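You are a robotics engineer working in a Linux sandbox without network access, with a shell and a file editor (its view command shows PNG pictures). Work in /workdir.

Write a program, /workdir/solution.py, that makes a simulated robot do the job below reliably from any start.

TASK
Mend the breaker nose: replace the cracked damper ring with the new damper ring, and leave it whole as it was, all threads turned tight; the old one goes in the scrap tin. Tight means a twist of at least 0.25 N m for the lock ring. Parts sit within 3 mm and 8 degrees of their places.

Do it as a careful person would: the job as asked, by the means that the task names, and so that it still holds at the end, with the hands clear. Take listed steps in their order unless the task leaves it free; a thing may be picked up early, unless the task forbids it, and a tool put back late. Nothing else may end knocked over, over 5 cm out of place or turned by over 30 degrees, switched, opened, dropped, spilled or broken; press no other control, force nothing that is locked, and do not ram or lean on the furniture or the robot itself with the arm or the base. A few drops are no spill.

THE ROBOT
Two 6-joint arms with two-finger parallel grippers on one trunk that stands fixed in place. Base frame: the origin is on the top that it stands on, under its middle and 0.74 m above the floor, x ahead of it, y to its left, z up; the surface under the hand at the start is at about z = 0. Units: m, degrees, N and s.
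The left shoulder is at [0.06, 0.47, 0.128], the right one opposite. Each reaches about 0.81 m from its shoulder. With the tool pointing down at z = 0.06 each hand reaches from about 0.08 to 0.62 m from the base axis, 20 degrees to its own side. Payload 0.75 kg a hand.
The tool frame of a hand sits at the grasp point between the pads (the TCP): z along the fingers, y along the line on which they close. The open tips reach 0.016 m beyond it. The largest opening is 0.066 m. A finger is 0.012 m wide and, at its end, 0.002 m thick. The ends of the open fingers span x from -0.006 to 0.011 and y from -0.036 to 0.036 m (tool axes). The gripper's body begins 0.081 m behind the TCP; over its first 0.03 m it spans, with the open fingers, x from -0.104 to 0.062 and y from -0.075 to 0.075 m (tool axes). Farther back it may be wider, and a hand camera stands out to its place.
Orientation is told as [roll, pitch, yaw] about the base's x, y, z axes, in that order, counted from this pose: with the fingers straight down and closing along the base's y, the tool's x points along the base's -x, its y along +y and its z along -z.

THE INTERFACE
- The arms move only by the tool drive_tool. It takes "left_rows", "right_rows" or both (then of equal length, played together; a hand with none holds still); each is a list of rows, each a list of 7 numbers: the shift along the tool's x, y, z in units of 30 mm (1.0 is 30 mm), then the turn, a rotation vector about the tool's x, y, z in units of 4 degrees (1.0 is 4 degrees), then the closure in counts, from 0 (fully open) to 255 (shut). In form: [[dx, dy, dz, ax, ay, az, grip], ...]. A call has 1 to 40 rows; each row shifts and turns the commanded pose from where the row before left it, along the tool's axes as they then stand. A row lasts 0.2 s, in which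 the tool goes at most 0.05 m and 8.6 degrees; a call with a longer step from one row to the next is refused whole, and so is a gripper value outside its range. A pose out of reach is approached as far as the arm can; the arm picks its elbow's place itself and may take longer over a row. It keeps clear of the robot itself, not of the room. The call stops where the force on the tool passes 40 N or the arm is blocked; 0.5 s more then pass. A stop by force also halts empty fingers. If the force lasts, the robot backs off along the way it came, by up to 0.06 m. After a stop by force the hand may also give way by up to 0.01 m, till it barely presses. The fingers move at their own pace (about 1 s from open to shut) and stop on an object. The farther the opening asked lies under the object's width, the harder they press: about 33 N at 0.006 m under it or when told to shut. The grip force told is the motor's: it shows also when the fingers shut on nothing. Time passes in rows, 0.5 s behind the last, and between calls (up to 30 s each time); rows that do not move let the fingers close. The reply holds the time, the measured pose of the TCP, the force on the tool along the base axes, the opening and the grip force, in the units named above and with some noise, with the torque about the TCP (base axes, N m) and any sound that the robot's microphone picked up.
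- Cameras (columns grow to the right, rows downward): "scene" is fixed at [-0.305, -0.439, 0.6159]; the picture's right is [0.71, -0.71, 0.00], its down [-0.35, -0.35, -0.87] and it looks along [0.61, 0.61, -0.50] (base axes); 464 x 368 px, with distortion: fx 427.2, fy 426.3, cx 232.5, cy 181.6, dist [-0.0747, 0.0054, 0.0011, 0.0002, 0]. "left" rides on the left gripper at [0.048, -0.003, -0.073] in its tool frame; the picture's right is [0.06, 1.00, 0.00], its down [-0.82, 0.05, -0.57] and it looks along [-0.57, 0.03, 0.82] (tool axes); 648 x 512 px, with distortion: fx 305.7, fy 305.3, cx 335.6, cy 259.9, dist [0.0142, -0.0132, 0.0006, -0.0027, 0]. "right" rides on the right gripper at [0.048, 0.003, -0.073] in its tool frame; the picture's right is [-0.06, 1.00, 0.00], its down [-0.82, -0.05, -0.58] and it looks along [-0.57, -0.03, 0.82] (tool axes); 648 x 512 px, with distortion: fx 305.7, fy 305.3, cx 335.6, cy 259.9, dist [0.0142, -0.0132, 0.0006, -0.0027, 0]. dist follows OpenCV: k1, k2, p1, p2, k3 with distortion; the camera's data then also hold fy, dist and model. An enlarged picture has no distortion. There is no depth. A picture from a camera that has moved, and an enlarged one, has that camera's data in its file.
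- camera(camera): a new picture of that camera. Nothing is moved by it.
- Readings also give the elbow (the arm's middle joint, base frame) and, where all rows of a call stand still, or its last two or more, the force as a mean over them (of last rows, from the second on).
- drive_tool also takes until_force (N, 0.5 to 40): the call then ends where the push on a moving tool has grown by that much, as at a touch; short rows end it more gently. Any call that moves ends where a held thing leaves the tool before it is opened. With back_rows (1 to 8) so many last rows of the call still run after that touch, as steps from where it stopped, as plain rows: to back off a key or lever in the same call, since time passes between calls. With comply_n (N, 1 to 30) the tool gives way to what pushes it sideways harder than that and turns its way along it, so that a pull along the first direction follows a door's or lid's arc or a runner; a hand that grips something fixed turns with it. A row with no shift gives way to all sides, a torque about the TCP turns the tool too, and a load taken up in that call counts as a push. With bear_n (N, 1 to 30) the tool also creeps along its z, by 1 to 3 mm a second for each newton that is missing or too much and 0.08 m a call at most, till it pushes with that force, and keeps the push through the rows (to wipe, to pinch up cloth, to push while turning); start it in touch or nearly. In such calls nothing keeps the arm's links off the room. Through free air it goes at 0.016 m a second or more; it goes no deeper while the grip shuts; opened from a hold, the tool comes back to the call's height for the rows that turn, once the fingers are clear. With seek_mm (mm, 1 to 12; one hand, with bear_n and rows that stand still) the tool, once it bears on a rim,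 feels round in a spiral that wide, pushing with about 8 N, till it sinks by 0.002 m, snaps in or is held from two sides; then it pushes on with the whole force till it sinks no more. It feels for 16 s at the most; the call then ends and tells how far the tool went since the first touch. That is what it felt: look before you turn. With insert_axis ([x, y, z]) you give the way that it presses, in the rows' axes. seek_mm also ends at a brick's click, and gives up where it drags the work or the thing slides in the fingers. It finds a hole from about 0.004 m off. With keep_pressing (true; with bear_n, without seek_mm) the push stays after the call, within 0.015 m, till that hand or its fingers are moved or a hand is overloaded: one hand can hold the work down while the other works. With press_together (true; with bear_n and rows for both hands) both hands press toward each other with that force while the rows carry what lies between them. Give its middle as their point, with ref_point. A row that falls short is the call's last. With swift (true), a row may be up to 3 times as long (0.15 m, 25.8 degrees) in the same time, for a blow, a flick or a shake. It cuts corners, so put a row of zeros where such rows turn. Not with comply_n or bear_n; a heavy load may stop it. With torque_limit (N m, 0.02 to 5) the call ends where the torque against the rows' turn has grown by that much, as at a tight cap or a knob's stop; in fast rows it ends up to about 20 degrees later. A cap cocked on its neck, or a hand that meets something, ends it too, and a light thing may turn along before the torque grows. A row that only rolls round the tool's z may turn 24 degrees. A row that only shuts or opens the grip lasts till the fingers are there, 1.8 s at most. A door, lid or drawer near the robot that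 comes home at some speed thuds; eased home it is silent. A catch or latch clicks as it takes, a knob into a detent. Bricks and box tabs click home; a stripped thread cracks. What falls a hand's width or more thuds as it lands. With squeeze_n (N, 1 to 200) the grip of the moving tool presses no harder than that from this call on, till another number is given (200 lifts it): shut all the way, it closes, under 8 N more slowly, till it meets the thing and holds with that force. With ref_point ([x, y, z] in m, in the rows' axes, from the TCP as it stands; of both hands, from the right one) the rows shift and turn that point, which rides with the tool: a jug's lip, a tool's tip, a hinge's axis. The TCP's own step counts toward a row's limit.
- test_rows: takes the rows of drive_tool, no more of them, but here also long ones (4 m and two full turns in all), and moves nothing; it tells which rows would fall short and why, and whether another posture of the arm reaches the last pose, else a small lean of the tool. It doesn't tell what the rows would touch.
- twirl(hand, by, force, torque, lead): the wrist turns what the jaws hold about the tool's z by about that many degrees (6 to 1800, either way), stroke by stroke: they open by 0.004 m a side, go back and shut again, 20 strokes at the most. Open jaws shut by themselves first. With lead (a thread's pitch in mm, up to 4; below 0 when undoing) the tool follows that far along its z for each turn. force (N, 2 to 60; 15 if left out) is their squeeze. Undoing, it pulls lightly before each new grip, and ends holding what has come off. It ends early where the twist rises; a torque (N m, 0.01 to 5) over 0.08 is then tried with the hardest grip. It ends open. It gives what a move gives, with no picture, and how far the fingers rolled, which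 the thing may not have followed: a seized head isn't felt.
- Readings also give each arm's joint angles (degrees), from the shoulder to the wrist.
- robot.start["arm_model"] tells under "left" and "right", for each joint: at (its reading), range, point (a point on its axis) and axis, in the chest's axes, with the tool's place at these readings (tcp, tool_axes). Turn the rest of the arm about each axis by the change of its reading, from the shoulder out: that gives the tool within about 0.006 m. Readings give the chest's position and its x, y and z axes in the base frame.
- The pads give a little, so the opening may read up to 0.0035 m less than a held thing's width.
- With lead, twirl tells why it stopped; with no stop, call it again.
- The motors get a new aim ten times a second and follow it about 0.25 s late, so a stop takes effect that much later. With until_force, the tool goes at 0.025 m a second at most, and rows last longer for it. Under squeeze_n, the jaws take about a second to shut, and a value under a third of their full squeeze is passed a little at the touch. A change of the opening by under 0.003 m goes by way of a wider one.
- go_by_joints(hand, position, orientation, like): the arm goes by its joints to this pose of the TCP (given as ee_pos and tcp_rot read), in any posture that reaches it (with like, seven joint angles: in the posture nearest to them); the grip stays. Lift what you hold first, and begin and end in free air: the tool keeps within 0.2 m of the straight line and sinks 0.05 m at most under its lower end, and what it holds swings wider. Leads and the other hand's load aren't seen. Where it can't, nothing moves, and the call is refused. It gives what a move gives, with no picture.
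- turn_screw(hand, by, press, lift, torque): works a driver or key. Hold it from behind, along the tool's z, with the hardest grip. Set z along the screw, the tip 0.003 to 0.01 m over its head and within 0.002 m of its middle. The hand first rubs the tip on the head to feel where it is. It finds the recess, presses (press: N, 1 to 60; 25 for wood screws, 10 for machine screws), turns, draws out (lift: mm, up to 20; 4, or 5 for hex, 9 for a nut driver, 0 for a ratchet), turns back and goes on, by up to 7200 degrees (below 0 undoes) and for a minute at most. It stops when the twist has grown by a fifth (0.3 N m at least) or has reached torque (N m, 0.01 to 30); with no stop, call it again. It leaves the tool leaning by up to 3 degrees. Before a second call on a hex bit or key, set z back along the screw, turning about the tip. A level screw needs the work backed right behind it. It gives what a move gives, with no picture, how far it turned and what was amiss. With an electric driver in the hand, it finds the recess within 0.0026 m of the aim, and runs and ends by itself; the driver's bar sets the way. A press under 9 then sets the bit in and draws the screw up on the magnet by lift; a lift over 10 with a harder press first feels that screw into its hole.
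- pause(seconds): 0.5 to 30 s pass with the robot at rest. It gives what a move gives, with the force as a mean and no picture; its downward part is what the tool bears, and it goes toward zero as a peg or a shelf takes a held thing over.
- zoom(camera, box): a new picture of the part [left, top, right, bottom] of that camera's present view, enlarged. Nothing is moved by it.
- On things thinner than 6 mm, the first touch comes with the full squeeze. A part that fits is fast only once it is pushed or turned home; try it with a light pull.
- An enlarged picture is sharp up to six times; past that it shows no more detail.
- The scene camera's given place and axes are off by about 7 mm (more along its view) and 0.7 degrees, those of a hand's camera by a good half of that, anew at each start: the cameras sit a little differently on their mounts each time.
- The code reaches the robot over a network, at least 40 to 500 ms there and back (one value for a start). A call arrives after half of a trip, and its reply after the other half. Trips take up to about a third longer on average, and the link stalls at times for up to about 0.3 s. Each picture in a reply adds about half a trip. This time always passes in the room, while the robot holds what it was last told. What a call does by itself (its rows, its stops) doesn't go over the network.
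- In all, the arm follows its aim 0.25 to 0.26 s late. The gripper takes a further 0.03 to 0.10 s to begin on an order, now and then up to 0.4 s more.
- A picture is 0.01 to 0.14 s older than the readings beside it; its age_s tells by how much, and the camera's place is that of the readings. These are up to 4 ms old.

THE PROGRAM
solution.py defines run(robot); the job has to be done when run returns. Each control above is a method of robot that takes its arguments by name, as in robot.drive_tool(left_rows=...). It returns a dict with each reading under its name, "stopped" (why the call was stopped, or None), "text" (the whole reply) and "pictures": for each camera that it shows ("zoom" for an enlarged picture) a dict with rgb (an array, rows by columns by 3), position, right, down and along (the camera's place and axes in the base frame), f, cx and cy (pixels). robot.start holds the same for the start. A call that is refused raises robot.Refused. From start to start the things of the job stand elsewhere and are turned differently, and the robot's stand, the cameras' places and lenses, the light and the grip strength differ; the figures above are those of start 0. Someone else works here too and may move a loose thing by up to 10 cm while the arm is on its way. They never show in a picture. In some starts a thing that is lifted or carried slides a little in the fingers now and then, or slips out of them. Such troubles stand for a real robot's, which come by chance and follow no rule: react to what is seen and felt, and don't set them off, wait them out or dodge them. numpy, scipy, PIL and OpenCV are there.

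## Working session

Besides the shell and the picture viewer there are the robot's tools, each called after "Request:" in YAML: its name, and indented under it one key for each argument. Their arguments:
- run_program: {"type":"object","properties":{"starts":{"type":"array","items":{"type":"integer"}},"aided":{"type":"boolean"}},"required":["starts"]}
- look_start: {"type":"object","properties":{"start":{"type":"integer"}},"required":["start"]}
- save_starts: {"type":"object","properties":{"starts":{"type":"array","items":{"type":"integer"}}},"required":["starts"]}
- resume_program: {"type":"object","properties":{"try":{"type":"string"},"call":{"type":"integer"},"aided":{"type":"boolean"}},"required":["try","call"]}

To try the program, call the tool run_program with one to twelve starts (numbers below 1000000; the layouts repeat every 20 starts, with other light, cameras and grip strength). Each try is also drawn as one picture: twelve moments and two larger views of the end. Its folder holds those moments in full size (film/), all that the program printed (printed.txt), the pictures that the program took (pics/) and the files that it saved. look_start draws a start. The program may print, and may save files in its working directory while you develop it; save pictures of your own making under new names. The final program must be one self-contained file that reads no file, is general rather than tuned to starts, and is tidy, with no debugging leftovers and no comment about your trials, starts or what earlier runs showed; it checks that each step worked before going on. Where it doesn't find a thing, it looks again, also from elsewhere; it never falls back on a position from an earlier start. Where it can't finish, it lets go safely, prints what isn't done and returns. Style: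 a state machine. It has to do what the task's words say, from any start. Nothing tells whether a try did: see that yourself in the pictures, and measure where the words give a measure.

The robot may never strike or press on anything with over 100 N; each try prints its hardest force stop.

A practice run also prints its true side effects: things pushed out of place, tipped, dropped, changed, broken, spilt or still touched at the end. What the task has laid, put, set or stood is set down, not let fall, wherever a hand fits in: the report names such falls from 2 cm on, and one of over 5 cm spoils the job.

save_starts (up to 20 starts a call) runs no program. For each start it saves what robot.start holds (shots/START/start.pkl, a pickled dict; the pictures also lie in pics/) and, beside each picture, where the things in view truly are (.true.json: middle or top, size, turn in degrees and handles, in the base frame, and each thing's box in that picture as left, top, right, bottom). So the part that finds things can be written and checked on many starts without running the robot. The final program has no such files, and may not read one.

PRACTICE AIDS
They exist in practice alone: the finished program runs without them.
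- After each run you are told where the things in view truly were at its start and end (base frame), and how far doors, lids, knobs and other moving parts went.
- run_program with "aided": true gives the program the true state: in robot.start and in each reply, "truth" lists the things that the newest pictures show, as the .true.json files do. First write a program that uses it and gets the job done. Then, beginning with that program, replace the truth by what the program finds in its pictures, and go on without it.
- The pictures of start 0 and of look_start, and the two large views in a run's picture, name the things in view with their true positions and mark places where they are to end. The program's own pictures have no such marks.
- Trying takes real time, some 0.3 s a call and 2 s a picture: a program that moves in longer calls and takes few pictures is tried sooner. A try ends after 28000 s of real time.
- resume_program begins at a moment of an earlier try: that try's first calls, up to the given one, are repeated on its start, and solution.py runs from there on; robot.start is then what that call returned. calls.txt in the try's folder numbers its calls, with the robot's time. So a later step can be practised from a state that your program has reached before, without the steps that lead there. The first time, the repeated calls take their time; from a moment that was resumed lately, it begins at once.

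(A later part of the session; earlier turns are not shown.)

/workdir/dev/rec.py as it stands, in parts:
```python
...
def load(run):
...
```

```bash
cd /workdir && ls . src dev runs && cat src/00_head.py src/10_geometry.py src/20_edges.py
```

```text
.:
dev
pics
runs
shots
solution.py
src
start0
v

dev:
S.pkl
__pycache__
a1.py
a2.py
a3.py
a4.py
a5.py
a6.py
build.py
cfg.py
core.py
draw.py
e0.py
e1.py
e2.py
e3.py
e4.py
exp.py
kin0.py
mont.py
plot.py
pm.py
rec.py
t1.py
t2.py
t3.py
t4.py
t5.py
vis0.py

runs:
002_start10
003_start0
003_start8
004_start0
004_start14
004_start6
004_start8
005_start0
005_start14
005_start8
006_start8
007_start2
007_start8
008_start2
008_start8
009_start8
010_start8
011_start8
012_start100
012_start103
012_start105
012_start106
012_start107
012_start110
012_start111
012_start113
012_start114
012_start115
012_start118
012_start119

src:
00_head.py
10_geometry.py
20_edges.py
30_fingers.py
40_jig.py
50_parts.py
60_arm.py
"""Mends the breaker nose: swaps its cracked damper ring for the new one.

Lengths are in metres and angles in radians. Poses are 4 x 4 matrices in the base frame.
"""
from collections import namedtuple

import cv2
import numpy as np
from scipy.spatial.transform import Rotation

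MM = 1e-3
DEG = np.pi / 180


class Trouble(Exception):
    """A step did not work."""
# ---------------------------------------------------------------- geometry

UP = np.array([0.0, 0.0, 1.0])
FINGERS_DOWN = np.diag([-1.0, 1.0, -1.0])
norm = np.linalg.norm
inverse = np.linalg.inv


def turn(vector):
    return cv2.Rodrigues(np.array(vector, float))[0]


def pose(position, rotation=np.eye(3)):
    frame = np.eye(4)
    frame[:3, :3], frame[:3, 3] = rotation, position
    return frame


def carried(frame, points):
    return points @ frame[:3, :3].T + frame[:3, 3]


def raised(frame, height):
    return pose(height * UP) @ frame


def nudged(frame, step, pivot=None):
    """The frame shifted by step[:3] and turned by step[3:] about the pivot (else its origin)."""
    pivot = frame[:3, 3] if pivot is None else pivot
    return pose(pivot + step[:3], turn(step[3:6])) @ pose(-pivot) @ frame


def gap(goal, frame):
    """The step that nudges the frame onto the goal."""
    rotation = Rotation.from_matrix(goal[:3, :3] @ frame[:3, :3].T)
    return np.r_[goal[:3, 3] - frame[:3, 3], rotation.as_rotvec()]


def wrapped(angle):
    return (angle + np.pi) % (2 * np.pi) - np.pi


def bearing(vector):
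    return np.arctan2(vector[1], vector[0])


def slopes(function, x):
    """The function's value and its Jacobian at x."""
    value = function(x)
    return value, np.array([(function(x + 1e-6 * e) - value) / 1e-6 for e in np.eye(len(x))]).T


def level(position, yaw=0.0):
    return pose(position, turn(yaw * UP))
# ---------------------------------------------------------------- pictures and edge fitting

class View:
    """A picture with its lens, the pose of its camera and the pixels that the hand covers."""

    def __init__(self, picture):
        self.rgb = picture["rgb"]
        self.smooth = cv2.GaussianBlur(self.rgb.astype("f4"), (0, 0), 0.8)
        self.size = np.array(self.rgb.shape[1::-1])
        self.focal = np.array([picture["f"], picture.get("fy", picture["f"])])
        self.centre = np.array([picture["cx"], picture["cy"]])
        self.distortion = picture.get("dist", np.zeros(5))
        axes = np.array([picture["right"], picture["down"], picture["along"]]).T
        self.camera = pose(picture["position"], Rotation.from_matrix(axes).as_matrix())
        self.covered = np.zeros(self.rgb.shape[:2], "u1")

    def pixels(self, points, frame=np.eye(4)):
        """Where points, given in that frame, show in the picture."""
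        seen = carried(inverse(self.camera) @ frame, points)
        depth = np.maximum(seen[..., 2], MM)
        x, y = seen[..., 0] / depth, seen[..., 1] / depth
        k1, k2, p1, p2, k3 = self.distortion
        r = np.minimum(x * x + y * y, 3)
        gain = 1 + r * (k1 + r * (k2 + r * k3))
        bent = [x * gain + 2 * p1 * x * y + p2 * (r + 2 * x * x),
                y * gain + 2 * p2 * x * y + p1 * (r + 2 * y * y)]
        return np.stack(bent, -1) * self.focal + self.centre

    def shows(self, pixels, margin=3):
        inside = np.clip(pixels, margin, self.size - 1 - margin)
        column, row = np.moveaxis(inside.round().astype(int), -1, 0)
        return (inside == pixels).all(-1) & (self.covered[row, column] == 0)

    def cover(self, points, frame, value=1):
        hull = cv2.convexHull(self.pixels(points, frame).round().astype("i4"))
        cv2.fillConvexPoly(self.covered, hull, value)

    def eye(self, frame):
        """The camera's place in that frame."""
        return carried(inverse(frame), self.camera[:3, 3])


def sample(image, pixels, how=cv2.INTER_LINEAR):
    return cv2.remap(image, pixels.astype("f4"), None, how, borderMode=cv2.BORDER_REPLICATE)


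# An outline is an array with a row for each of its points: the place, the direction of the edge,
# and how log red, green and blue change from the edge's left to its right (zeros: any way).
PLACE, ALONG, CHANGE = slice(0, 3), slice(3, 6), slice(6, 9)
ANY, BRIGHTER = (0, 0, 0), (1, 1, 1)
Fit = namedtuple("Fit", "frame share count information")


def line(start, end, count, change=ANY, span=(0, 1)):
    start, way = np.array(start, float), np.subtract(end, start)
    places = start + way * np.linspace(*span, count)[:, None]
    return np.c_[places, np.tile([*way / norm(way), *change], (count, 1))]


def polygon(corners, z, trim, spacing, change=ANY):
    sides = []
    for start, end in zip(corners, np.roll(corners, -1, 0)):
        length = norm(end - start)
        count = max(5, int(length / spacing))
        sides.append(line([*start, z], [*end, z], count, change, (trim / length, 1 - trim / length)))
    return np.vstack(sides)


def rectangle(x_from, x_to, half_y, *rest):
    return polygon([(x_from, -half_y), (x_to, -half_y), (x_to, half_y), (x_from, half_y)], *rest)


def circle(radius, z, count, change=ANY, x=0.0, y=0.0):
    angle = np.arange(count) * 2 * np.pi / count
    cos, sin, zero = np.cos(angle), np.sin(angle), np.zeros(count)
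    return np.c_[x + radius * cos, y + radius * sin, zero + z, -sin, cos, zero,
                 np.tile(change, (count, 1))]


def facing(outline, eye):
    """Which points of a level, anticlockwise outline have their outer wall toward the eye."""
    return ((eye - outline[:, PLACE]) * np.cross(outline[:, ALONG], UP)).sum(1) > 0


def behind(points, eye, drums):
    """Which points the drums (radius, foot, top; round the z axis) hide from the eye."""
    hidden = np.zeros(len(points), bool)
    ray = eye - points
    nearest = -(points[:, :2] * ray[:, :2]).sum(1) / (ray[:, :2] ** 2).sum(1)
    for radius, foot, top in drums:
        limits = [np.clip((z - points[:, 2]) / ray[:, 2], 0, 1) for z in (foot, top)]
        closest = points[:, :2] + np.clip(nearest, *limits)[:, None] * ray[:, :2]
        hidden |= (top > points[:, 2] + MM / 2) & (norm(closest, axis=1) < radius)
    return hidden


def cross_directions(view, outline, frame):
    """An outline's pixels, and there the directions along and across it."""
    pixels = view.pixels(outline[:, PLACE], frame)
    along = view.pixels(outline[:, PLACE] + 1e-4 * outline[:, ALONG], frame) - pixels
    along /= norm(along, axis=1)[:, None] + 1e-12
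    return pixels, along, along[:, ::-1] * [-1, 1]


def nearest_edges(view, outline, frame, reach):
    """For each point, the best edge within reach (pixels): its pixel, normal and weight."""
    pixels, along, across = cross_directions(view, outline, frame)
    steps = np.arange(-reach - 2, reach + 2.01, 0.5)
    scan = pixels[:, None] + steps[:, None] * across[:, None]
    colours = np.mean([sample(view.smooth, scan + aside * along[:, None], cv2.INTER_CUBIC)
                       for aside in (-1.2, 0, 1.2)], 0)
    strength = norm(colours[:, 2:] - colours[:, :-2], axis=2)
    logs = np.log(np.maximum(colours, 0) + 10)
    agreement = np.einsum("nkc,nc->nk", logs[:, 2:] - logs[:, :-2], outline[:, CHANGE])
    score = np.where(outline[:, CHANGE].any(1)[:, None],
                     np.sqrt(100 * np.maximum(agreement, 0) * strength), strength)[:, 1:-1]
    before, here, after = strength[:, :-2], strength[:, 1:-1], strength[:, 2:]
    score = score * ((here >= before) & (here > after)) * np.exp(-0.5 * (steps[2:-2] / reach) ** 2)
    best = np.arange(len(pixels)), score.argmax(1)
    fine = 0.25 * (before - after) / np.minimum(before - 2 * here + after, -1e-6)
    found = pixels + (steps[2:-2][best[1]] + np.clip(fine[best], -0.5, 0.5))[:, None] * across
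    weight = np.minimum(1, score[best] / 12) * (score[best] > 2.5) * view.shows(found)
    return found, across, weight


def fit_outline(view, outline_at, guess, spread, reaches, pivot=None, start=None):
    """Moves a thing from its guessed pose till its outline lies on the picture's edges.

    outline_at(frame) gives the points that show at that pose; spread tells how far off
    the guess may be along and about each of its own axes.
    """
    def frame_at(x):
        return guess @ nudged(np.eye(4), x, pivot)

    def misses(x):
        return ((view.pixels(outline[:, PLACE], frame_at(x)) - found) * across).sum(1)

    x = np.zeros(6) if start is None else np.array(start, float)
    prior = np.diag(1 / np.square(spread))
    for reach in reaches:
        outline = outline_at(frame_at(x))
        outline = outline[view.shows(view.pixels(outline[:, PLACE], frame_at(x)))]
        if len(outline) < 12:
            return Fit(guess, 0.0, 0, 0 * prior)
        found, across, weight = nearest_edges(view, outline, frame_at(x), reach)
        for scale in reach / np.array([2, 3, 4]):
            miss, slope = slopes(misses, x)
            trust = weight / (1 + (miss / scale) ** 2) ** 2 / scale ** 2
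            information = slope.T @ (slope * trust[:, None])
            x = x - np.linalg.solve(information + prior, slope.T @ (miss * trust) + prior @ x)
    hits = (abs(misses(x)) < 0.4 * reaches[-1]) & (weight > 0)
    return Fit(frame_at(x), hits.mean(), hits.sum(), information)
```

```bash
cd /workdir && cat src/30_fingers.py src/40_jig.py src/50_parts.py src/60_arm.py
```

```text
# ---------------------------------------------------------------- the fingers in a hand's picture

def finger_outline(opening):
    edges = []
    for side in (-1, 1):
        outer_top, outer_tip, near_tip, far_tip, far_top = (
            (np.array(corner) * MM + [0, opening / 2, 0]) * [1, side, 1] for corner in
            [(14.32, 15.44, -15), (8.12, 1.94, 16), (8.12, -0.06, 16), (-1.74, -0.06, 16.1),
             (-25.92, 6.69, -50)])
        finger = np.vstack([line(outer_tip, outer_top, 20, BRIGHTER, (0.05, 0.9)),
                            line(far_tip, near_tip, 10, BRIGHTER, (0.15, 0.85)),
                            line(far_top, far_tip, 24, BRIGHTER, (0, 0.96))])
        finger[:, ALONG] *= -side
        edges.append(finger)
    return np.vstack(edges)


def fit_fingers(view, tool, opening):
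    """The tool's pose as the picture of its empty fingers shows it."""
    outline = finger_outline(opening)
    across = cross_directions(view, outline, tool)[2]
    light = cv2.GaussianBlur(np.clip(view.smooth.max(2), 45, 90), (0, 0), 3)
    shifts = np.mgrid[-7:8, -7:8, -7:8].reshape(3, -1).T * 2 * MM
    pixels = view.pixels(outline[:, PLACE] + shifts[:, None], tool)
    contrast = (sample(light, pixels + 4 * across) - sample(light, pixels - 4 * across)).mean(1)
    return fit_outline(view, lambda frame: outline, tool, [4 * MM] * 3 + [0.3 * DEG] * 3,
                       (12, 8, 5, 3, 2, 2), view.eye(tool), [*shifts[contrast.argmax()], 0, 0, 0])


def cover_fingers(view, tool, opening):
    corners = np.array([(9, -0.5, 16.5), (9, 2.5, 16.5), (-2.5, -0.5, 16.5), (-27, 6, -50),
                        (15.5, 16, -15), (18, 45, -45), (-20, 45, -55)]) * MM
    for side in (-1, 1):
        view.cover((corners + [0, opening / 2, 0]) * [1, side, 1], tool)
# ---------------------------------------------------------------- the jig in a picture

SPINDLE_TOP = 152.15 * MM
TO_BLUE = (-1, 0, 1)
PLATE = rectangle(-56.1 * MM, 56.1 * MM, 62 * MM, 7.3 * MM, 6 * MM, 4 * MM, (1, 0, -1))
LABEL = rectangle(-53.56 * MM, -42.37 * MM, 35.08 * MM, 7.9 * MM, 1.5 * MM, 3 * MM, (-1, -0.5, 0.5))
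FLANGE = rectangle(-35.9 * MM, 35.9 * MM, 35.9 * MM, 17.6 * MM, 9 * MM, 5 * MM, TO_BLUE)
WASHERS = np.vstack([circle(6.87 * MM, 8.9 * MM, 16, TO_BLUE, x * MM, y * MM)
                     for x in (-46, 46) for y in (-52, 52)])
SOCKET = polygon(circle(5.94 * MM, 0, 6)[:, :2], SPINDLE_TOP, MM, MM, BRIGHTER)
JIG_DRUMS = np.array([(30, 17, 58), (23, 58, 66), (13, 66, 133), (9, 133, 151)]) * MM


def jig_outline(eye, drums, details):
    """The jig's edges that show from the eye, past the drums of the parts on it."""
    plate = PLATE.copy()
    plate[facing(plate, eye), 2] = 0
    edges = [plate, LABEL]
    if details:
        edges += [rim[~facing(rim, eye)] for rim in (FLANGE, WASHERS)]
    outline = np.vstack(edges)
    outline = outline[~behind(outline[:, PLACE], eye, [*JIG_DRUMS, *drums])]
    return np.vstack([outline, SOCKET]) if details else outline


def slide_onto_plate(view, jig, drums):
    """The jig's pose, swung about the camera till the plate's outline meets the blue plate."""
    eye = view.eye(jig)
    outline = jig_outline(eye, drums, False)[::2]
    warmth = np.log(view.smooth[..., 0] + 10) - np.log(view.smooth[..., 2] + 10)
    gradient = np.dstack(np.gradient(cv2.GaussianBlur(warmth, (0, 0), 1.6))[::-1])
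    gradient[[0, -1]] = gradient[:, [0, -1]] = 0
    shifts = np.mgrid[-80:81:2, -80:81:2].reshape(2, -1).T
    trials = []
    for yaw in np.arange(-9, 10, 3) * DEG:
        frame = jig @ pose([0, 0, 0], turn(yaw * UP))
        pixels, _, across = cross_directions(view, outline, frame)
        rise = (sample(gradient, pixels + shifts[:, None]) * across).sum(2) * outline[:, CHANGE][:, 0]
        score = np.clip(rise, -0.1, 0.1).mean(1)
        trials.append((score.max(), frame, shifts[score.argmax()]))
    _, frame, shift = max(trials, key=lambda trial: trial[0])
    goal = view.pixels(np.zeros(3), frame) + shift
    spot = np.zeros(2)
    for _ in range(3):
        pixel, slope = slopes(lambda xy: view.pixels(np.r_[xy, 0], frame), spot)
        spot += np.linalg.solve(slope, goal - pixel)
    eye, spot = view.eye(frame), np.r_[spot, 0]
    swing = np.cross(eye / norm(eye), (eye - spot) / norm(eye - spot))
    return frame @ nudged(np.eye(4), np.r_[0.35 * spot, 0.65 * swing], eye)


def lean_onto_socket(view, jig):
    """The jig's pose, leant about its foot till the spindle's top meets the dark socket."""
    shifts = np.mgrid[-14:14.1:0.5, -14:14.1:0.5, 0:1].reshape(3, -1).T * MM
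    light = np.log(view.smooth.min(2) + 10)
    core, inside, outside = (
        sample(light, view.pixels(SOCKET[:, PLACE] * [scale, scale, 1] + shifts[:, None], jig))
        for scale in (0.35, 0.75, 1.2))
    score = np.clip(outside - inside, -0.3, 0.3).mean(1) - np.c_[core, inside].std(1)
    return jig @ pose([0, 0, 0], turn(np.cross(UP, shifts[score.argmax()]) / SPINDLE_TOP))


def fit_jig(view, jig, drums, first):
    """The jig's pose as this picture shows it; at first the guess may be far off."""
    def fit(guess, details, lean, reaches):
        return fit_outline(view, lambda frame: jig_outline(view.eye(frame), drums, details), guess,
                           [15 * MM] * 3 + [lean, lean, 3 * DEG], reaches)

    best = fit(jig, True, 2 * DEG, (5, 3, 2, 2))
    if best.share < 0.9:
        guess = slide_onto_plate(view, jig, drums) if first else jig
        for reaches in [(12, 8, 5, 3), (5, 4, 3)]:
            frame = fit(guess, False, 0.1 * DEG, reaches).frame
            other = fit(lean_onto_socket(view, frame), True, 3 * DEG, (4, 3, 2, 2))
            best = max(best, other, key=lambda trial: trial.count)
    return best
# ---------------------------------------------------------------- the parts in a picture

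# All parts are tubes; a part's frame lies in the middle of its foot. The seat is the foot's
# height on the spindle, and the pinch is how far above the foot the fingertips hold it.
Part = namedtuple("Part", "name radius bore height seat pinch")
CAP = Part("dust cap", *np.array([16.8, 9.8, 21, 134, 8]) * MM)
LOCK = Part("lock ring", *np.array([19, 12.35, 12, 121, 4]) * MM)
SLEEVE = Part("grip sleeve", *np.array([25.8, 12.5, 32, 89, 14]) * MM)
COLLAR = Part("thrust collar", *np.array([21, 12.35, 9, 80, 3]) * MM)
OLD = Part("cracked damper ring", *np.array([22, 12.45, 14, 66, 4]) * MM)
NEW = OLD._replace(name="new damper ring")
BEVEL = 0.8 * MM


def tube_outline(part, eye):
    """The edges of a part that show from an eye above it."""
    def arc(radius, z, least, most):
        rim = circle(radius, z, 48)
        toward = eye[:2] - rim[:, :2]
        front = (toward * rim[:, :2]).sum(1) / norm(toward, axis=1) / radius
        return rim[(front >= least) & (front <= most)]

    brim = part.height - BEVEL
    floor = circle(part.bore, BEVEL, 48)
    through = floor[:, :2] + (eye[:2] - floor[:, :2]) * (brim - BEVEL) / eye[2]
    return np.vstack([arc(part.radius, brim, -2, 0), arc(part.radius, BEVEL, 0.2, 2),
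                      arc(part.radius - 0.7 * BEVEL, part.height, 0.5, 2), arc(part.bore, brim, 0.4, 2),
                      arc(part.bore + BEVEL, part.height, -2, 0),
                      floor[norm(through, axis=1) < part.bore - MM]])


def likely_shifts(view, outline, frame, shifts, count):
    """Those of the shifts that lay the outline best on edges, kept apart from each other."""
    across = cross_directions(view, outline, frame)[2]
    logs = np.log(view.smooth + 15)
    pixels = view.pixels(outline[:, PLACE] + shifts[:, None], frame)
    step = norm(sample(logs, pixels + 1.5 * across) - sample(logs, pixels - 1.5 * across), axis=2)
    score = np.minimum(step, 0.35).mean(1)
    for _ in range(count):
        best = shifts[score.argmax()]
        score[norm(shifts - best, axis=1) < 2.5 * MM] = 0
        yield best


def fit_part(view, part, guess, spread):
    """The part's pose as this picture shows it."""
    def outline_at(frame):
        return tube_outline(part, view.eye(frame))

    steps = [np.arange(-int(2.5 * wide / step), int(2.5 * wide / step) + 1) * step
             for wide, step in zip(spread, (0.8 * MM, 0.8 * MM, 2 * MM))]
    shifts = np.array(np.meshgrid(*steps)).reshape(3, -1).T
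    fits = [fit_outline(view, outline_at, guess, [*spread, 1e-4], (3, 2, 2), part.pinch * UP, [*shift, 0, 0, 0])
            for shift in likely_shifts(view, tube_outline(part, view.eye(guess)), guess, shifts, 4)]
    return max(fits, key=lambda fit: fit.count)
# ---------------------------------------------------------------- the arms

JOINTS = [0, 1, 3, 4, 5, 6]
WAIST, SHOULDER, ROLL = 0, 1, 5
ALL_JOINTS, BUT_SHOULDER = np.ones(6), np.arange(6) != SHOULDER
LOWEST = np.array([-30, -13, 26, -60, -60, -169]) * DEG
HIGHEST = np.array([120, 67, 170, 60, 122, 169]) * DEG
STICKING = np.array([0.15, 1.05, 0.38, 0.25, 0.28, 0.35]) * DEG
SAG = np.array([0, -0.35, 0, 0.3, 0, 0]) * DEG
WIDEST = 66 * MM
TIP = 16 * MM


def hand_at(position, yaw):
    """The tool's pose with the fingers straight down and their tips at that place."""
    return level(position, yaw) @ pose(TIP * UP, FINGERS_DOWN)


class Chain:
    """An arm's kinematics, as its motors know them."""

    def __init__(self, start, side):
        model = start["arm_model"][side]
        chest = np.array(start["chest position"])
        self.home = np.radians(model["at"])[JOINTS]
        self.points = np.array(model["point"])[JOINTS] + chest
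        self.axes = [axis / norm(axis) for axis in np.array(model["axis"])[JOINTS]]
        axes = Rotation.from_matrix(np.array(model["tool_axes"]).T).as_matrix()
        self.tool = pose(model["tcp"] + chest, axes)

    def forward(self, joints):
        """The tool's pose and Jacobian."""
        link, axes, points = np.eye(4), [], []
        for axis, point, angle in zip(self.axes, self.points, joints - self.home):
            axes.append(link[:3, :3] @ axis)
            points.append(carried(link, point))
            rotation = turn(axis * angle)
            link = link @ pose(point - rotation @ point, rotation)
        tool = link @ self.tool
        return tool, np.c_[np.cross(axes, tool[:3, 3] - points), axes].T

    def solve(self, goal, joints, moving=ALL_JOINTS):
        """The joints, from these on, that bring the tool nearest to the goal."""
        weight = np.array([1, 1, 1, 0.05, 0.05, 0.05])
        for _ in range(15):
            tool, slope = self.forward(joints)
            slope = slope * moving * weight[:, None]
            miss = gap(goal, tool) * weight
            step = np.linalg.solve(slope.T @ slope + 1e-7 * np.eye(6), slope.T @ miss)
            joints = joints + step / max(1, abs(step).max() / 0.4)
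            if abs(step).max() < 1e-5:
                break
        return joints


class Arm:
    """One arm, moved by the true pose of its tool, which it learns from sightings of the jig.

    The bias holds what the six joints truly have beyond their readings, and a shift of the arm.
    """

    def __init__(self, robot, side):
        self.robot, self.side = robot, side
        self.chain = Chain(robot.start, side)
        self.shoulder = self.chain.points[SHOULDER] * [1, 1, 0]
        self.inward = -np.sign(self.shoulder[1])
        self.told_mount = inverse(self.chain.tool) @ View(robot.start["pictures"][side]).camera
        self.mount = self.told_mount
        self.bias = np.zeros(9)
        self.doubt = np.diag([*np.array([4, 1, 1, 3, 3, 4]) * DEG, 0.04, 0.04, 0.002]) ** 2
        self.sighted_at = None
        self.lag = SAG.copy()
        self.closure = 0.0
        self.read(robot.start)
        self.aim = self.joints

    # What the arm knows

    def read(self, reply):
        side = self.side
        rotation = Rotation.from_euler("xyz", reply[side + "_tcp_rot"], degrees=True).as_matrix()
        told = pose(reply[side + "_ee_pos"], rotation @ FINGERS_DOWN)
        rounded = np.radians(reply[side + "_joint angles"])[JOINTS]
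        self.joints = self.chain.solve(told, rounded, BUT_SHOULDER)
        self.opening = reply[side + "_grip_width"]
        self.twist = reply[side + "_wrist_torque"][2]
        self.reply = reply

    def tool_at(self, joints, bias=None):
        bias = self.bias if bias is None else bias
        return pose(bias[6:]) @ self.chain.forward(joints + bias[:6])[0]

    @property
    def tool(self):
        return self.tool_at(self.joints)

    @property
    def tips(self):
        return carried(self.tool, TIP * UP)

    def outward(self, position):
        return bearing(position - self.shoulder)

    def joints_for(self, tool, near=None, moving=ALL_JOINTS):
        """The readings at which the tool truly has that pose."""
        if near is None:
            outward = self.outward(tool[:3, 3])
            roll = wrapped(outward - bearing(-tool[:, 0]))
            near = np.array([self.inward * outward, 0.3, 1.3, 0, 1.5, self.inward * roll])
        goal = pose(-self.bias[6:]) @ tool
        return wrapped(self.chain.solve(goal, near + self.bias[:6], moving) - self.bias[:6])

    def reaches(self, tool):
        joints = self.joints_for(tool)
        return (norm(gap(tool, self.tool_at(joints))) < 1e-4
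                and (joints > LOWEST).all() and (joints < HIGHEST).all())

    def within_reach(self, tool):
        """That pose, leant outward or drawn in as little as the arm needs."""
        tips = carried(tool, TIP * UP)
        out = turn(self.outward(tips) * UP)[:, 0]
        if norm((tips - self.shoulder)[:2]) < 0.33:
            out = -out
        for step in range(16):
            lean = np.cross(out, UP) * min(step, 6) * 3 * DEG
            eased = nudged(tool, np.r_[-out * max(step - 6, 0) * 0.015, lean], tips)
            if self.reaches(eased):
                return eased
        raise Trouble(f"the {self.side} arm does not reach that far")

    def look(self):
        """A new picture of the hand's camera, with the camera's true pose."""
        view = View(self.robot.camera(camera=self.side)["pictures"][self.side])
        self.joints = self.chain.solve(view.camera @ inverse(self.told_mount), self.joints)
        view.camera = self.tool @ self.mount
        cover_fingers(view, self.tool, self.opening)
        return view

    def learn(self, view, fit, jig):
        """Corrects the bias by a sighting of the jig (a Kalman step)."""
        if self.sighted_at is not None:
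            moved = min(1.0, 0.1 + norm(self.joints - self.sighted_at))
            self.doubt[:6, :6] += moved * np.diag(np.array([0.1, 0.1, 0.1, 0.3, 0.3, 0.2]) * DEG) ** 2
        self.sighted_at = self.joints
        seen = self.mount @ inverse(view.camera) @ fit.frame
        noise = 4 * inverse(fit.information + np.eye(6))
        noise += np.diag([0.1 * MM] * 3 + [0.03 * DEG] * 3) ** 2

        def miss_at(bias):
            return gap(inverse(jig) @ self.tool_at(self.joints, bias) @ seen, np.eye(4))

        bias = self.bias
        for _ in range(3):
            miss, slope = slopes(miss_at, bias)
            gain = self.doubt @ slope.T @ inverse(slope @ self.doubt @ slope.T + noise)
            bias = self.bias - gain @ (miss + slope @ (self.bias - bias))
        self.bias, self.doubt = bias, self.doubt - gain @ slope @ self.doubt
        view.camera = self.tool @ self.mount

    # What the arm does

    def rows_to(self, joints, stride=35 * MM, swing=7 * DEG):
        """Rows that take the command along a straight line to the pose of these joints."""
        here, there = (self.chain.forward(end)[0] for end in (self.aim, joints))
        way = gap(there, here)
        angle = norm(way[3:])
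        if abs(joints - self.aim)[ROLL] > 1:
            angle = norm(way[3:5]) + abs(joints - self.aim)[[WAIST, ROLL]].sum()
        count = int(np.ceil(max(1, norm(way[:3]) / stride, angle / swing)))
        rows = []
        for between in np.linspace(self.aim, joints, count + 1)[1:]:
            there = pose(here[:3, 3] + way[:3] / count, self.chain.forward(between)[0][:3, :3])
            step = gap(inverse(here) @ there, np.eye(4)) / ([30 * MM] * 3 + [4 * DEG] * 3)
            rows.append([*step.tolist(), self.closure])
            here = there
        self.aim = joints
        return rows

    def still(self, count):
        return [[0.0] * 6 + [self.closure]] * count

    def drive(self, rows, **options):
        """Plays the rows, and tells whether they ran to their end."""
        for first in range(0, len(rows), 40):
            options[self.side + "_rows"] = rows[first:first + 40]
            self.read(self.robot.drive_tool(**options))
            if self.reply["stopped"] or "as far as the arm can" in self.reply["text"]:
                self.aim = self.joints
                return False
        return True

    def move(self, *tools, stride=35 * MM):
        """Goes through the poses. Each joint is led by its friction and eased at the end."""
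        rows, joints = [], self.joints
        for tool in tools:
            before, joints = joints, self.joints_for(tool)
            lead = STICKING * np.clip((joints - before) / (0.1 * DEG), -1, 1)
            rows += self.rows_to(joints + self.lag + lead, stride) + self.still(1)
        return self.drive(rows + self.still(1) + self.rows_to(joints + self.lag))

    def settle(self, tool, sideways, upright, tries=10):
        """Trims the pose in free air, sparing the shoulder, which sticks most."""
        for attempt in range(tries + 1):
            miss = gap(tool, self.tool)
            there = norm(miss[:2]) < sideways and abs(miss[2]) < upright and norm(miss[3:]) < 1.3 * DEG
            if there or attempt == tries:
                return there
            joints = self.joints_for(tool, self.joints, BUT_SHOULDER)
            if norm(gap(tool, self.tool_at(joints))[3:]) > 0.7 * DEG:
                joints = self.joints_for(tool)
            if not self.move(self.tool_at(joints), stride=10 * MM):
                return False
            self.lag = np.clip(self.lag + 0.3 * (joints - self.joints), SAG - 0.8 * DEG, SAG + 0.8 * DEG)

    def roll(self, angle, swing, **options):
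        """Turns the hand about its own axis; a positive angle is anticlockwise from above."""
        joints = self.aim - self.inward * angle * np.eye(6)[ROLL]
        count = int(np.ceil(abs(angle) / swing))
        self.aim = joints
        return self.drive([[0, 0, 0, 0, 0, float(-angle / count / (4 * DEG)), self.closure]] * count,
                          **options)

    def grip(self, opening, **options):
        self.closure = float(np.interp(opening / MM, [0, 6, 18.8, 35, 50, 66], [255, 230, 180, 120, 60, 0]))
        self.drive(self.still(2), **options)
```

```bash
cd /workdir && cat dev/build.py dev/rec.py dev/e4.py dev/draw.py dev/pm.py dev/mont.py; cat solution.py
```

```text
import glob,sys,os
def source(): return '\n\n'.join(open(f).read() for f in sorted(glob.glob('/workdir/src/*.py')))
if __name__=='__main__':
    s=source(); open('/workdir/dev/core.py','w').write(s)
    if len(sys.argv)>1:
        if sys.argv[1]!='final':
            open('/workdir/dev/exp.py','w').write('from core import *\nimport core\n'+'\n'.join(open(f).read() for f in sys.argv[1:]))
            s='''import sys; sys.path.insert(0,'/workdir/dev')
import exp
def run(robot):
    out=sys.stdout; sys.stdout=open('log.txt','w',buffering=1)
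    try: r=exp.run(robot)
    finally: sys.stdout=out
    print(r)
'''
        open('/workdir/solution.py','w').write(s)
"""Development only: records every call and reply."""
import pickle, time, numpy as np
class Rec:
    def __init__(s, robot):
        s._r=robot; s.start=robot.start; s.Refused=robot.Refused; s.n=0
        s._f=open('log.pkl','wb'); s._put('start',{},robot.start,0)
    def _put(s,name,kw,r,dt):
        d=dict(r); d['pictures']={c:{k:v for k,v in p.items() if k!='rgb'} for c,p in r.get('pictures',{}).items()}
        pickle.dump((s.n,name,kw,d,dt),s._f); s._f.flush(); s.last=r
    def __getattr__(s,name):
        f=getattr(s._r,name)
        def g(**kw):
            t=time.time(); s.n+=1
            try: r=f(**kw)
            except s.Refused as e:
                s._put(name,kw,{'refused':str(e),'text':'REFUSED '+str(e)},time.time()-t); raise
            s._put(name,kw,r,time.time()-t); return r
        return g
def load(run):
    import glob,os
    if not os.path.isdir(str(run)): run=glob.glob(f'/workdir/runs/{int(run):03d}_*')[0]
    out=[]
    with open(run+'/log.pkl','rb') as f:
        while True:
            try: out.append(pickle.load(f))
            except EOFError: break
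    fs=sorted((f for f in glob.glob(run+'/pics/*.png') if not os.path.basename(f).startswith('000_')),key=lambda f:int(os.path.basename(f).split('_')[0]))
    es=[p for e in out[1:] for p in e[3]['pictures'].values()]
    for p,f in zip(es,fs[len(fs)-len(es):] if len(fs)>len(es)+1 else fs): p['file']=f
    for c,p in out[0][3]['pictures'].items(): p['file']=f'{run}/pics/000_{c}.png'
    return run,out
def pic(run,entry,cam=None):
    import cv2
    n,name,kw,r,dt=entry
    cam=cam or list(r['pictures'])[0]
    p=dict(r['pictures'][cam]); p['rgb']=cv2.imread(p['file'])[:,:,::-1].copy(); return p
from rec import Rec
def run(robot):
    robot=Rec(robot);arms=[Arm(robot,k) for k in('left','right')]
    n=np.array([t for t in robot.start['truth'] if t['name']=='dust cap'][0]['centre']);n[2]=0
    def at(a,az,r,z,dy=0): az=a.inward*az*DEG;return hand_at(a.shoulder+[r*np.cos(az),r*np.sin(az),z],az+a.inward*dy*DEG)
    for a in arms: a.move(at(a,25,.31,.29));print(a.joints/DEG,a.reply['stopped'])
    robot.camera(camera='scene')
    for a in arms:
        for T in (at(a,45,.3,.285,-25),at(a,70,.3,.28,0),at(a,80,.31,.28,-75)):
            a.move(T);print(a.reaches(T),a.joints/DEG,a.reply['stopped']);a.look()
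        y=a.outward(n);u=turn(y*UP)[:,0]
        for T in (hand_at(n-.06*u+.22*UP,y),hand_at(n+.19*UP,0),hand_at(n-.03*u+.2*UP,y-a.inward*150*DEG)):
            a.move(a.within_reach(T));print(a.reaches(T),a.joints/DEG,a.reply['stopped']);a.look()
        a.move(at(a,60,.33,.29),at(a,25,.31,.29))
from core import *
def overlay(v,outline,frame,k=2,half=110,reach=2,centre=None,size=440):
    px=v.pixels(outline[:,:3],frame);found,ac,w=nearest_edges(v,outline,frame,reach);miss=((px-found)*ac).sum(1)
    c=(px.min(0)+px.max(0))/2 if centre is None else centre
    half=half or (np.ptp(px,axis=0).max()*.62);k=size/2/half
    M=np.array([[k,0,size/2-k*c[0]],[0,k,size/2-k*c[1]]]);im=cv2.warpAffine(v.rgb[:,:,::-1].copy(),M,(size,size),flags=cv2.INTER_CUBIC)
    for p,m,ww in zip(px,miss,w): cv2.circle(im,tuple(np.round((M@[*p,1])*4).astype(int)),4,(0,255,0) if abs(m)<.4*reach and ww>0 else (255,0,255),-1,16,2)
    return im
import sys; sys.path.insert(0,'/workdir/dev')
from rec import *; from mont import mont; import cv2
run,L=load(sys.argv[1]);sel=[]
for a in sys.argv[4:]:
    a=a.split('-');sel+=list(range(int(a[0]),int(a[-1])+1))
es=[e for e in L if e[0] in sel and e[3]['pictures']]
cv2.imwrite('/workdir/v/a.png',mont([pic(run,e)['rgb'][:,:,::-1].copy() for e in es],int(sys.argv[2]),int(sys.argv[3]),[e[0] for e in es]))
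import sys,cv2,numpy as np
def mont(ims,cols,w=None,labels=None):
    h0,w0=ims[0].shape[:2]
    w=w or w0; h=int(h0*w/w0)
    out=np.zeros((h*((len(ims)+cols-1)//cols),w*cols,3),np.uint8)
    for i,im in enumerate(ims):
        t=cv2.resize(im,(w,h),interpolation=cv2.INTER_AREA if w<im.shape[1] else cv2.INTER_CUBIC)
        if labels: cv2.putText(t,str(labels[i]),(4,16),0,0.55,(0,255,255),2)
        out[i//cols*h:i//cols*h+h,i%cols*w:i%cols*w+w]=t
    return out
if __name__=='__main__':
    out,cols,w=sys.argv[1:4]; fs=sys.argv[4:]
    cv2.imwrite(out,mont([cv2.imread(f) for f in fs],int(cols),int(w),['/'.join(f.replace('/pics','').replace('.png','').split('/')[-2:]) for f in fs]))
import sys; sys.path.insert(0,'/workdir/dev')
import exp
def run(robot):
    out=sys.stdout; sys.stdout=open('log.txt','w',buffering=1)
    try: r=exp.run(robot)
    finally: sys.stdout=out
    print(r)
```

```bash
cd /workdir && for s in 100 103 119; do echo $s; cat runs/012_start$s/log.txt; done; python3 dev/pm.py runs/012_start100 4 480 1-100; python3 -c "
import sys; sys.path.insert(0,'dev')
from rec import *
run,L=load('runs/012_start100')
for t in L[0][3]['truth']: print(t)
print(L[0][3].keys())
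for e in L: print(e[0],e[1],list(e[3]['pictures']), round(e[4],2))
"
```

```text
100
[ 24.58566684  -7.7         83.3622338    0.83042608 103.95677575
  -0.16211555] None
[ 24.15900376  -8.7         84.13108868   0.94068885 103.88322636
  -0.76120158] None
True [ 45.05378896  -9.9         86.97232417   0.4859068  102.81848982
  25.11389143] None
True [ 7.06875663e+01 -1.08000000e+01  8.85717110e+01 -3.81030811e-03
  1.01736704e+02  7.39178507e-01] None
True [ 8.04396736e+01 -7.80000000e+00  8.61699264e+01 -8.56434631e-02
  1.02127007e+02  7.52746317e+01] None
True [6.24922366e+01 1.37000000e+01 7.12447073e+01 5.71639691e-03
 9.55245714e+01 1.45675938e-01] None
True [62.29665825 26.7        56.89898115  0.30368487 96.84216874 62.38369396] None
True [ 6.24418309e+01  1.99000000e+01  6.58398900e+01 -3.88549576e-02
  9.45314931e+01  1.50092135e+02] None
True [ 44.52420533 -10.8         86.97590032   0.60515794 102.96168791
  24.71342667] None
True [ 7.03550965e+01 -1.01000000e+01  8.83182785e+01 -9.85982148e-02
  1.01846823e+02  1.88893220e-01] None
True [ 8.06326137e+01 -8.40000000e+00  8.63623966e+01  7.35091584e-02
  1.01751210e+02  7.55020932e+01] None
True [ 6.61605304e+01  3.26000000e+01  4.05766748e+01  2.16165198e-03
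  1.07157519e+02 -8.47510201e-02] None
False [66.08490673 38.6        36.08296961  0.30383732 96.54621886 66.06014713] None
False [6.63194679e+01 3.71000000e+01 3.69807239e+01 6.42706731e-03
 1.03044164e+02 1.50104066e+02] None
103
[ 24.24434593  -8.2         84.10782618   1.02933406 103.79932318
  -0.66071472] None
[ 24.47085271  -8.2         84.09707765   0.82915148 103.79729114
  -0.77341891] None
True [ 44.49859436 -10.6         87.35293345   0.49840978 102.59801668
  24.45858386] None
True [ 7.03991173e+01 -1.02000000e+01  8.87611099e+01 -1.07157303e-01
  1.01682457e+02  2.85018113e-02] None
True [ 8.04621487e+01 -8.50000000e+00  8.64560992e+01  9.46252254e-02
  1.01923774e+02  7.51327296e+01] None
True [ 7.02207427e+01  1.91000000e+01  6.25219832e+01 -1.06467963e-01
  9.82964614e+01 -4.35659930e-02] None
True [ 70.00237952  34.4         43.49380709   0.19818083 102.24988823
  69.99513589] None
True [7.00479393e+01 2.62000000e+01 5.57865825e+01 9.71985413e-02
 9.82666133e+01 1.50112961e+02] None
True [ 44.98005842 -10.4         87.01963282   0.26100236 102.98390544
  25.09613197] None
True [ 7.04688778e+01 -1.01000000e+01  8.84551849e+01 -3.05226383e-01
  1.01852454e+02 -3.60015774e-02] None
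True [ 80.67283112  -8.1         86.18236118  -0.13143597 102.18144018
  75.60351302] None
True [ 6.94050259e+01  1.49000000e+01  6.85639483e+01 -9.90740430e-02
  9.66682506e+01  5.12385485e-02] None
True [6.93259770e+01 2.84000000e+01 5.35559854e+01 6.53901967e-02
 9.82545531e+01 6.93929421e+01] None
True [6.92287731e+01 2.15000000e+01 6.30583800e+01 4.66272393e-02
 9.56788919e+01 1.50091673e+02] None
119
[ 2.48723502e+01 -7.30000000e+00  8.37503418e+01  2.70498756e-04
  1.04251469e+02  2.90860750e-02] None
[ 2.50385881e+01 -7.20000000e+00  8.33574944e+01  1.03287594e-01
  1.04053341e+02 -2.83400227e-01] None
True [ 45.26577511  -9.9         86.94458849  -0.16106516 102.85956997
  25.28660221] None
True [ 70.33633584 -10.4         88.62748247  -0.2036733  102.14474063
   0.25064695] None
True [ 80.38104978  -7.4         86.48225858  -0.23929094 102.04549696
  75.29051991] None
True [70.2916971  20.         62.69297738 -0.30021624 98.55686987  0.10416784] None
True [ 70.15089116  35.2         43.67716461  -0.15200953 102.55306697
  70.17316038] None
True [ 7.01204082e+01  2.70000000e+01  5.55039422e+01 -9.37979948e-02
  9.86220348e+01  1.50068641e+02] None
True [ 4.51222937e+01 -1.04000000e+01  8.71544125e+01 -9.39841711e-02
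  1.02527503e+02  2.47529853e+01] None
True [ 7.05907345e+01 -9.90000000e+00  8.88547041e+01 -4.04377090e-01
  1.01921183e+02  6.00201103e-02] None
True [ 80.83882089  -7.8         86.73992526  -0.4262098  101.59542916
  75.60991774] None
True [69.47386886 15.5        68.97850054 -0.40158771 96.39490386 -0.11778067] None
True [69.38783219 29.3        53.27682483 -0.15951067 98.47951112 69.21737163] None
True [ 69.39956054  21.4         63.73030127  -0.41189952  95.37137916
 150.11540718] None
{'name': 'new damper ring', 'centre': [0.289, 0.136, 0.007], 'size': [0.044, 0.044, 0.014], 'yaw': 169.0, 'tilt': 0, 'foot_top_z': [0.0, 0.014]}
{'name': 'thrust collar', 'centre': [0.285, 0.04, 0.084], 'size': [0.042, 0.042, 0.009], 'yaw': -90.0, 'tilt': 0, 'foot_top_z': [0.08, 0.089]}
{'name': 'grip sleeve', 'centre': [0.285, 0.04, 0.105], 'size': [0.052, 0.052, 0.032], 'yaw': -90.0, 'tilt': 0, 'foot_top_z': [0.089, 0.121]}
{'name': 'lock ring', 'centre': [0.285, 0.04, 0.127], 'size': [0.038, 0.038, 0.012], 'yaw': -90.0, 'tilt': 0, 'foot_top_z': [0.121, 0.133]}
{'name': 'dust cap', 'centre': [0.285, 0.04, 0.145], 'size': [0.034, 0.034, 0.021], 'yaw': -90.0, 'tilt': 0, 'foot_top_z': [0.134, 0.155]}
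{'name': 'cracked damper ring', 'centre': [0.285, 0.04, 0.073], 'size': [0.044, 0.044, 0.014], 'yaw': -90.0, 'tilt': 0, 'foot_top_z': [0.066, 0.08]}
{'name': 'scrap tin', 'top': [0.175, -0.059, 0.004], 'size': [0.124, 0.104], 'yaw': -86.0}
{'name': 'scrap tin', 'centre': [0.175, -0.059, 0.018], 'size': [0.13, 0.11, 0.035], 'yaw': -86.0, 'tilt': 0, 'foot_top_z': [0.0, 0.035]}
{'name': 'breaker leaflet', 'centre': [0.532, 0.169, 0.133], 'size': [0.42, 0.193, 0.265], 'yaw': -88.0, 'tilt': 0, 'foot_top_z': [0.0, 0.265]}
{'name': 'extension bar', 'centre': [-0.015, 0.34, 0.009], 'size': [0.15, 0.018, 0.019], 'yaw': -94.0, 'tilt': 0, 'foot_top_z': [0.0, 0.019]}
dict_keys(['stopped', 'text', 't', 'left_ee_pos', 'left_tcp_rot', 'left_force', 'left_wrist_torque', 'left_grip_width', 'left_gripper_force', 'left_joint angles', 'left_elbow', 'right_ee_pos', 'right_tcp_rot', 'right_force', 'right_wrist_torque', 'right_grip_width', 'right_gripper_force', 'right_joint angles', 'right_elbow', 'chest position', 'chest axes', 'truth', 'pictures', 'arm_model'])
0 start ['scene', 'right', 'left'] 0
1 drive_tool [] 2.44
2 drive_tool [] 7.6
3 camera ['scene'] 2.68
4 drive_tool [] 4.04
5 camera ['left'] 4.14
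6 drive_tool [] 4.64
7 camera ['left'] 5.94
8 drive_tool [] 5.81
9 camera ['left'] 3.02
10 drive_tool [] 6.02
11 camera ['left'] 4.52
12 drive_tool [] 3.72
13 camera ['left'] 1.99
14 drive_tool [] 4.8
15 camera ['left'] 2.27
16 drive_tool [] 7.03
17 drive_tool [] 2.64
18 camera ['right'] 1.94
19 drive_tool [] 2.46
20 camera ['right'] 1.94
21 drive_tool [] 3.85
22 camera ['right'] 1.3
23 drive_tool [] 3.66
24 camera ['right'] 1.23
25 drive_tool [] 3.35
26 camera ['right'] 1.07
27 drive_tool [] 3.99
28 camera ['right'] 1.43
29 drive_tool [] 6.69
```

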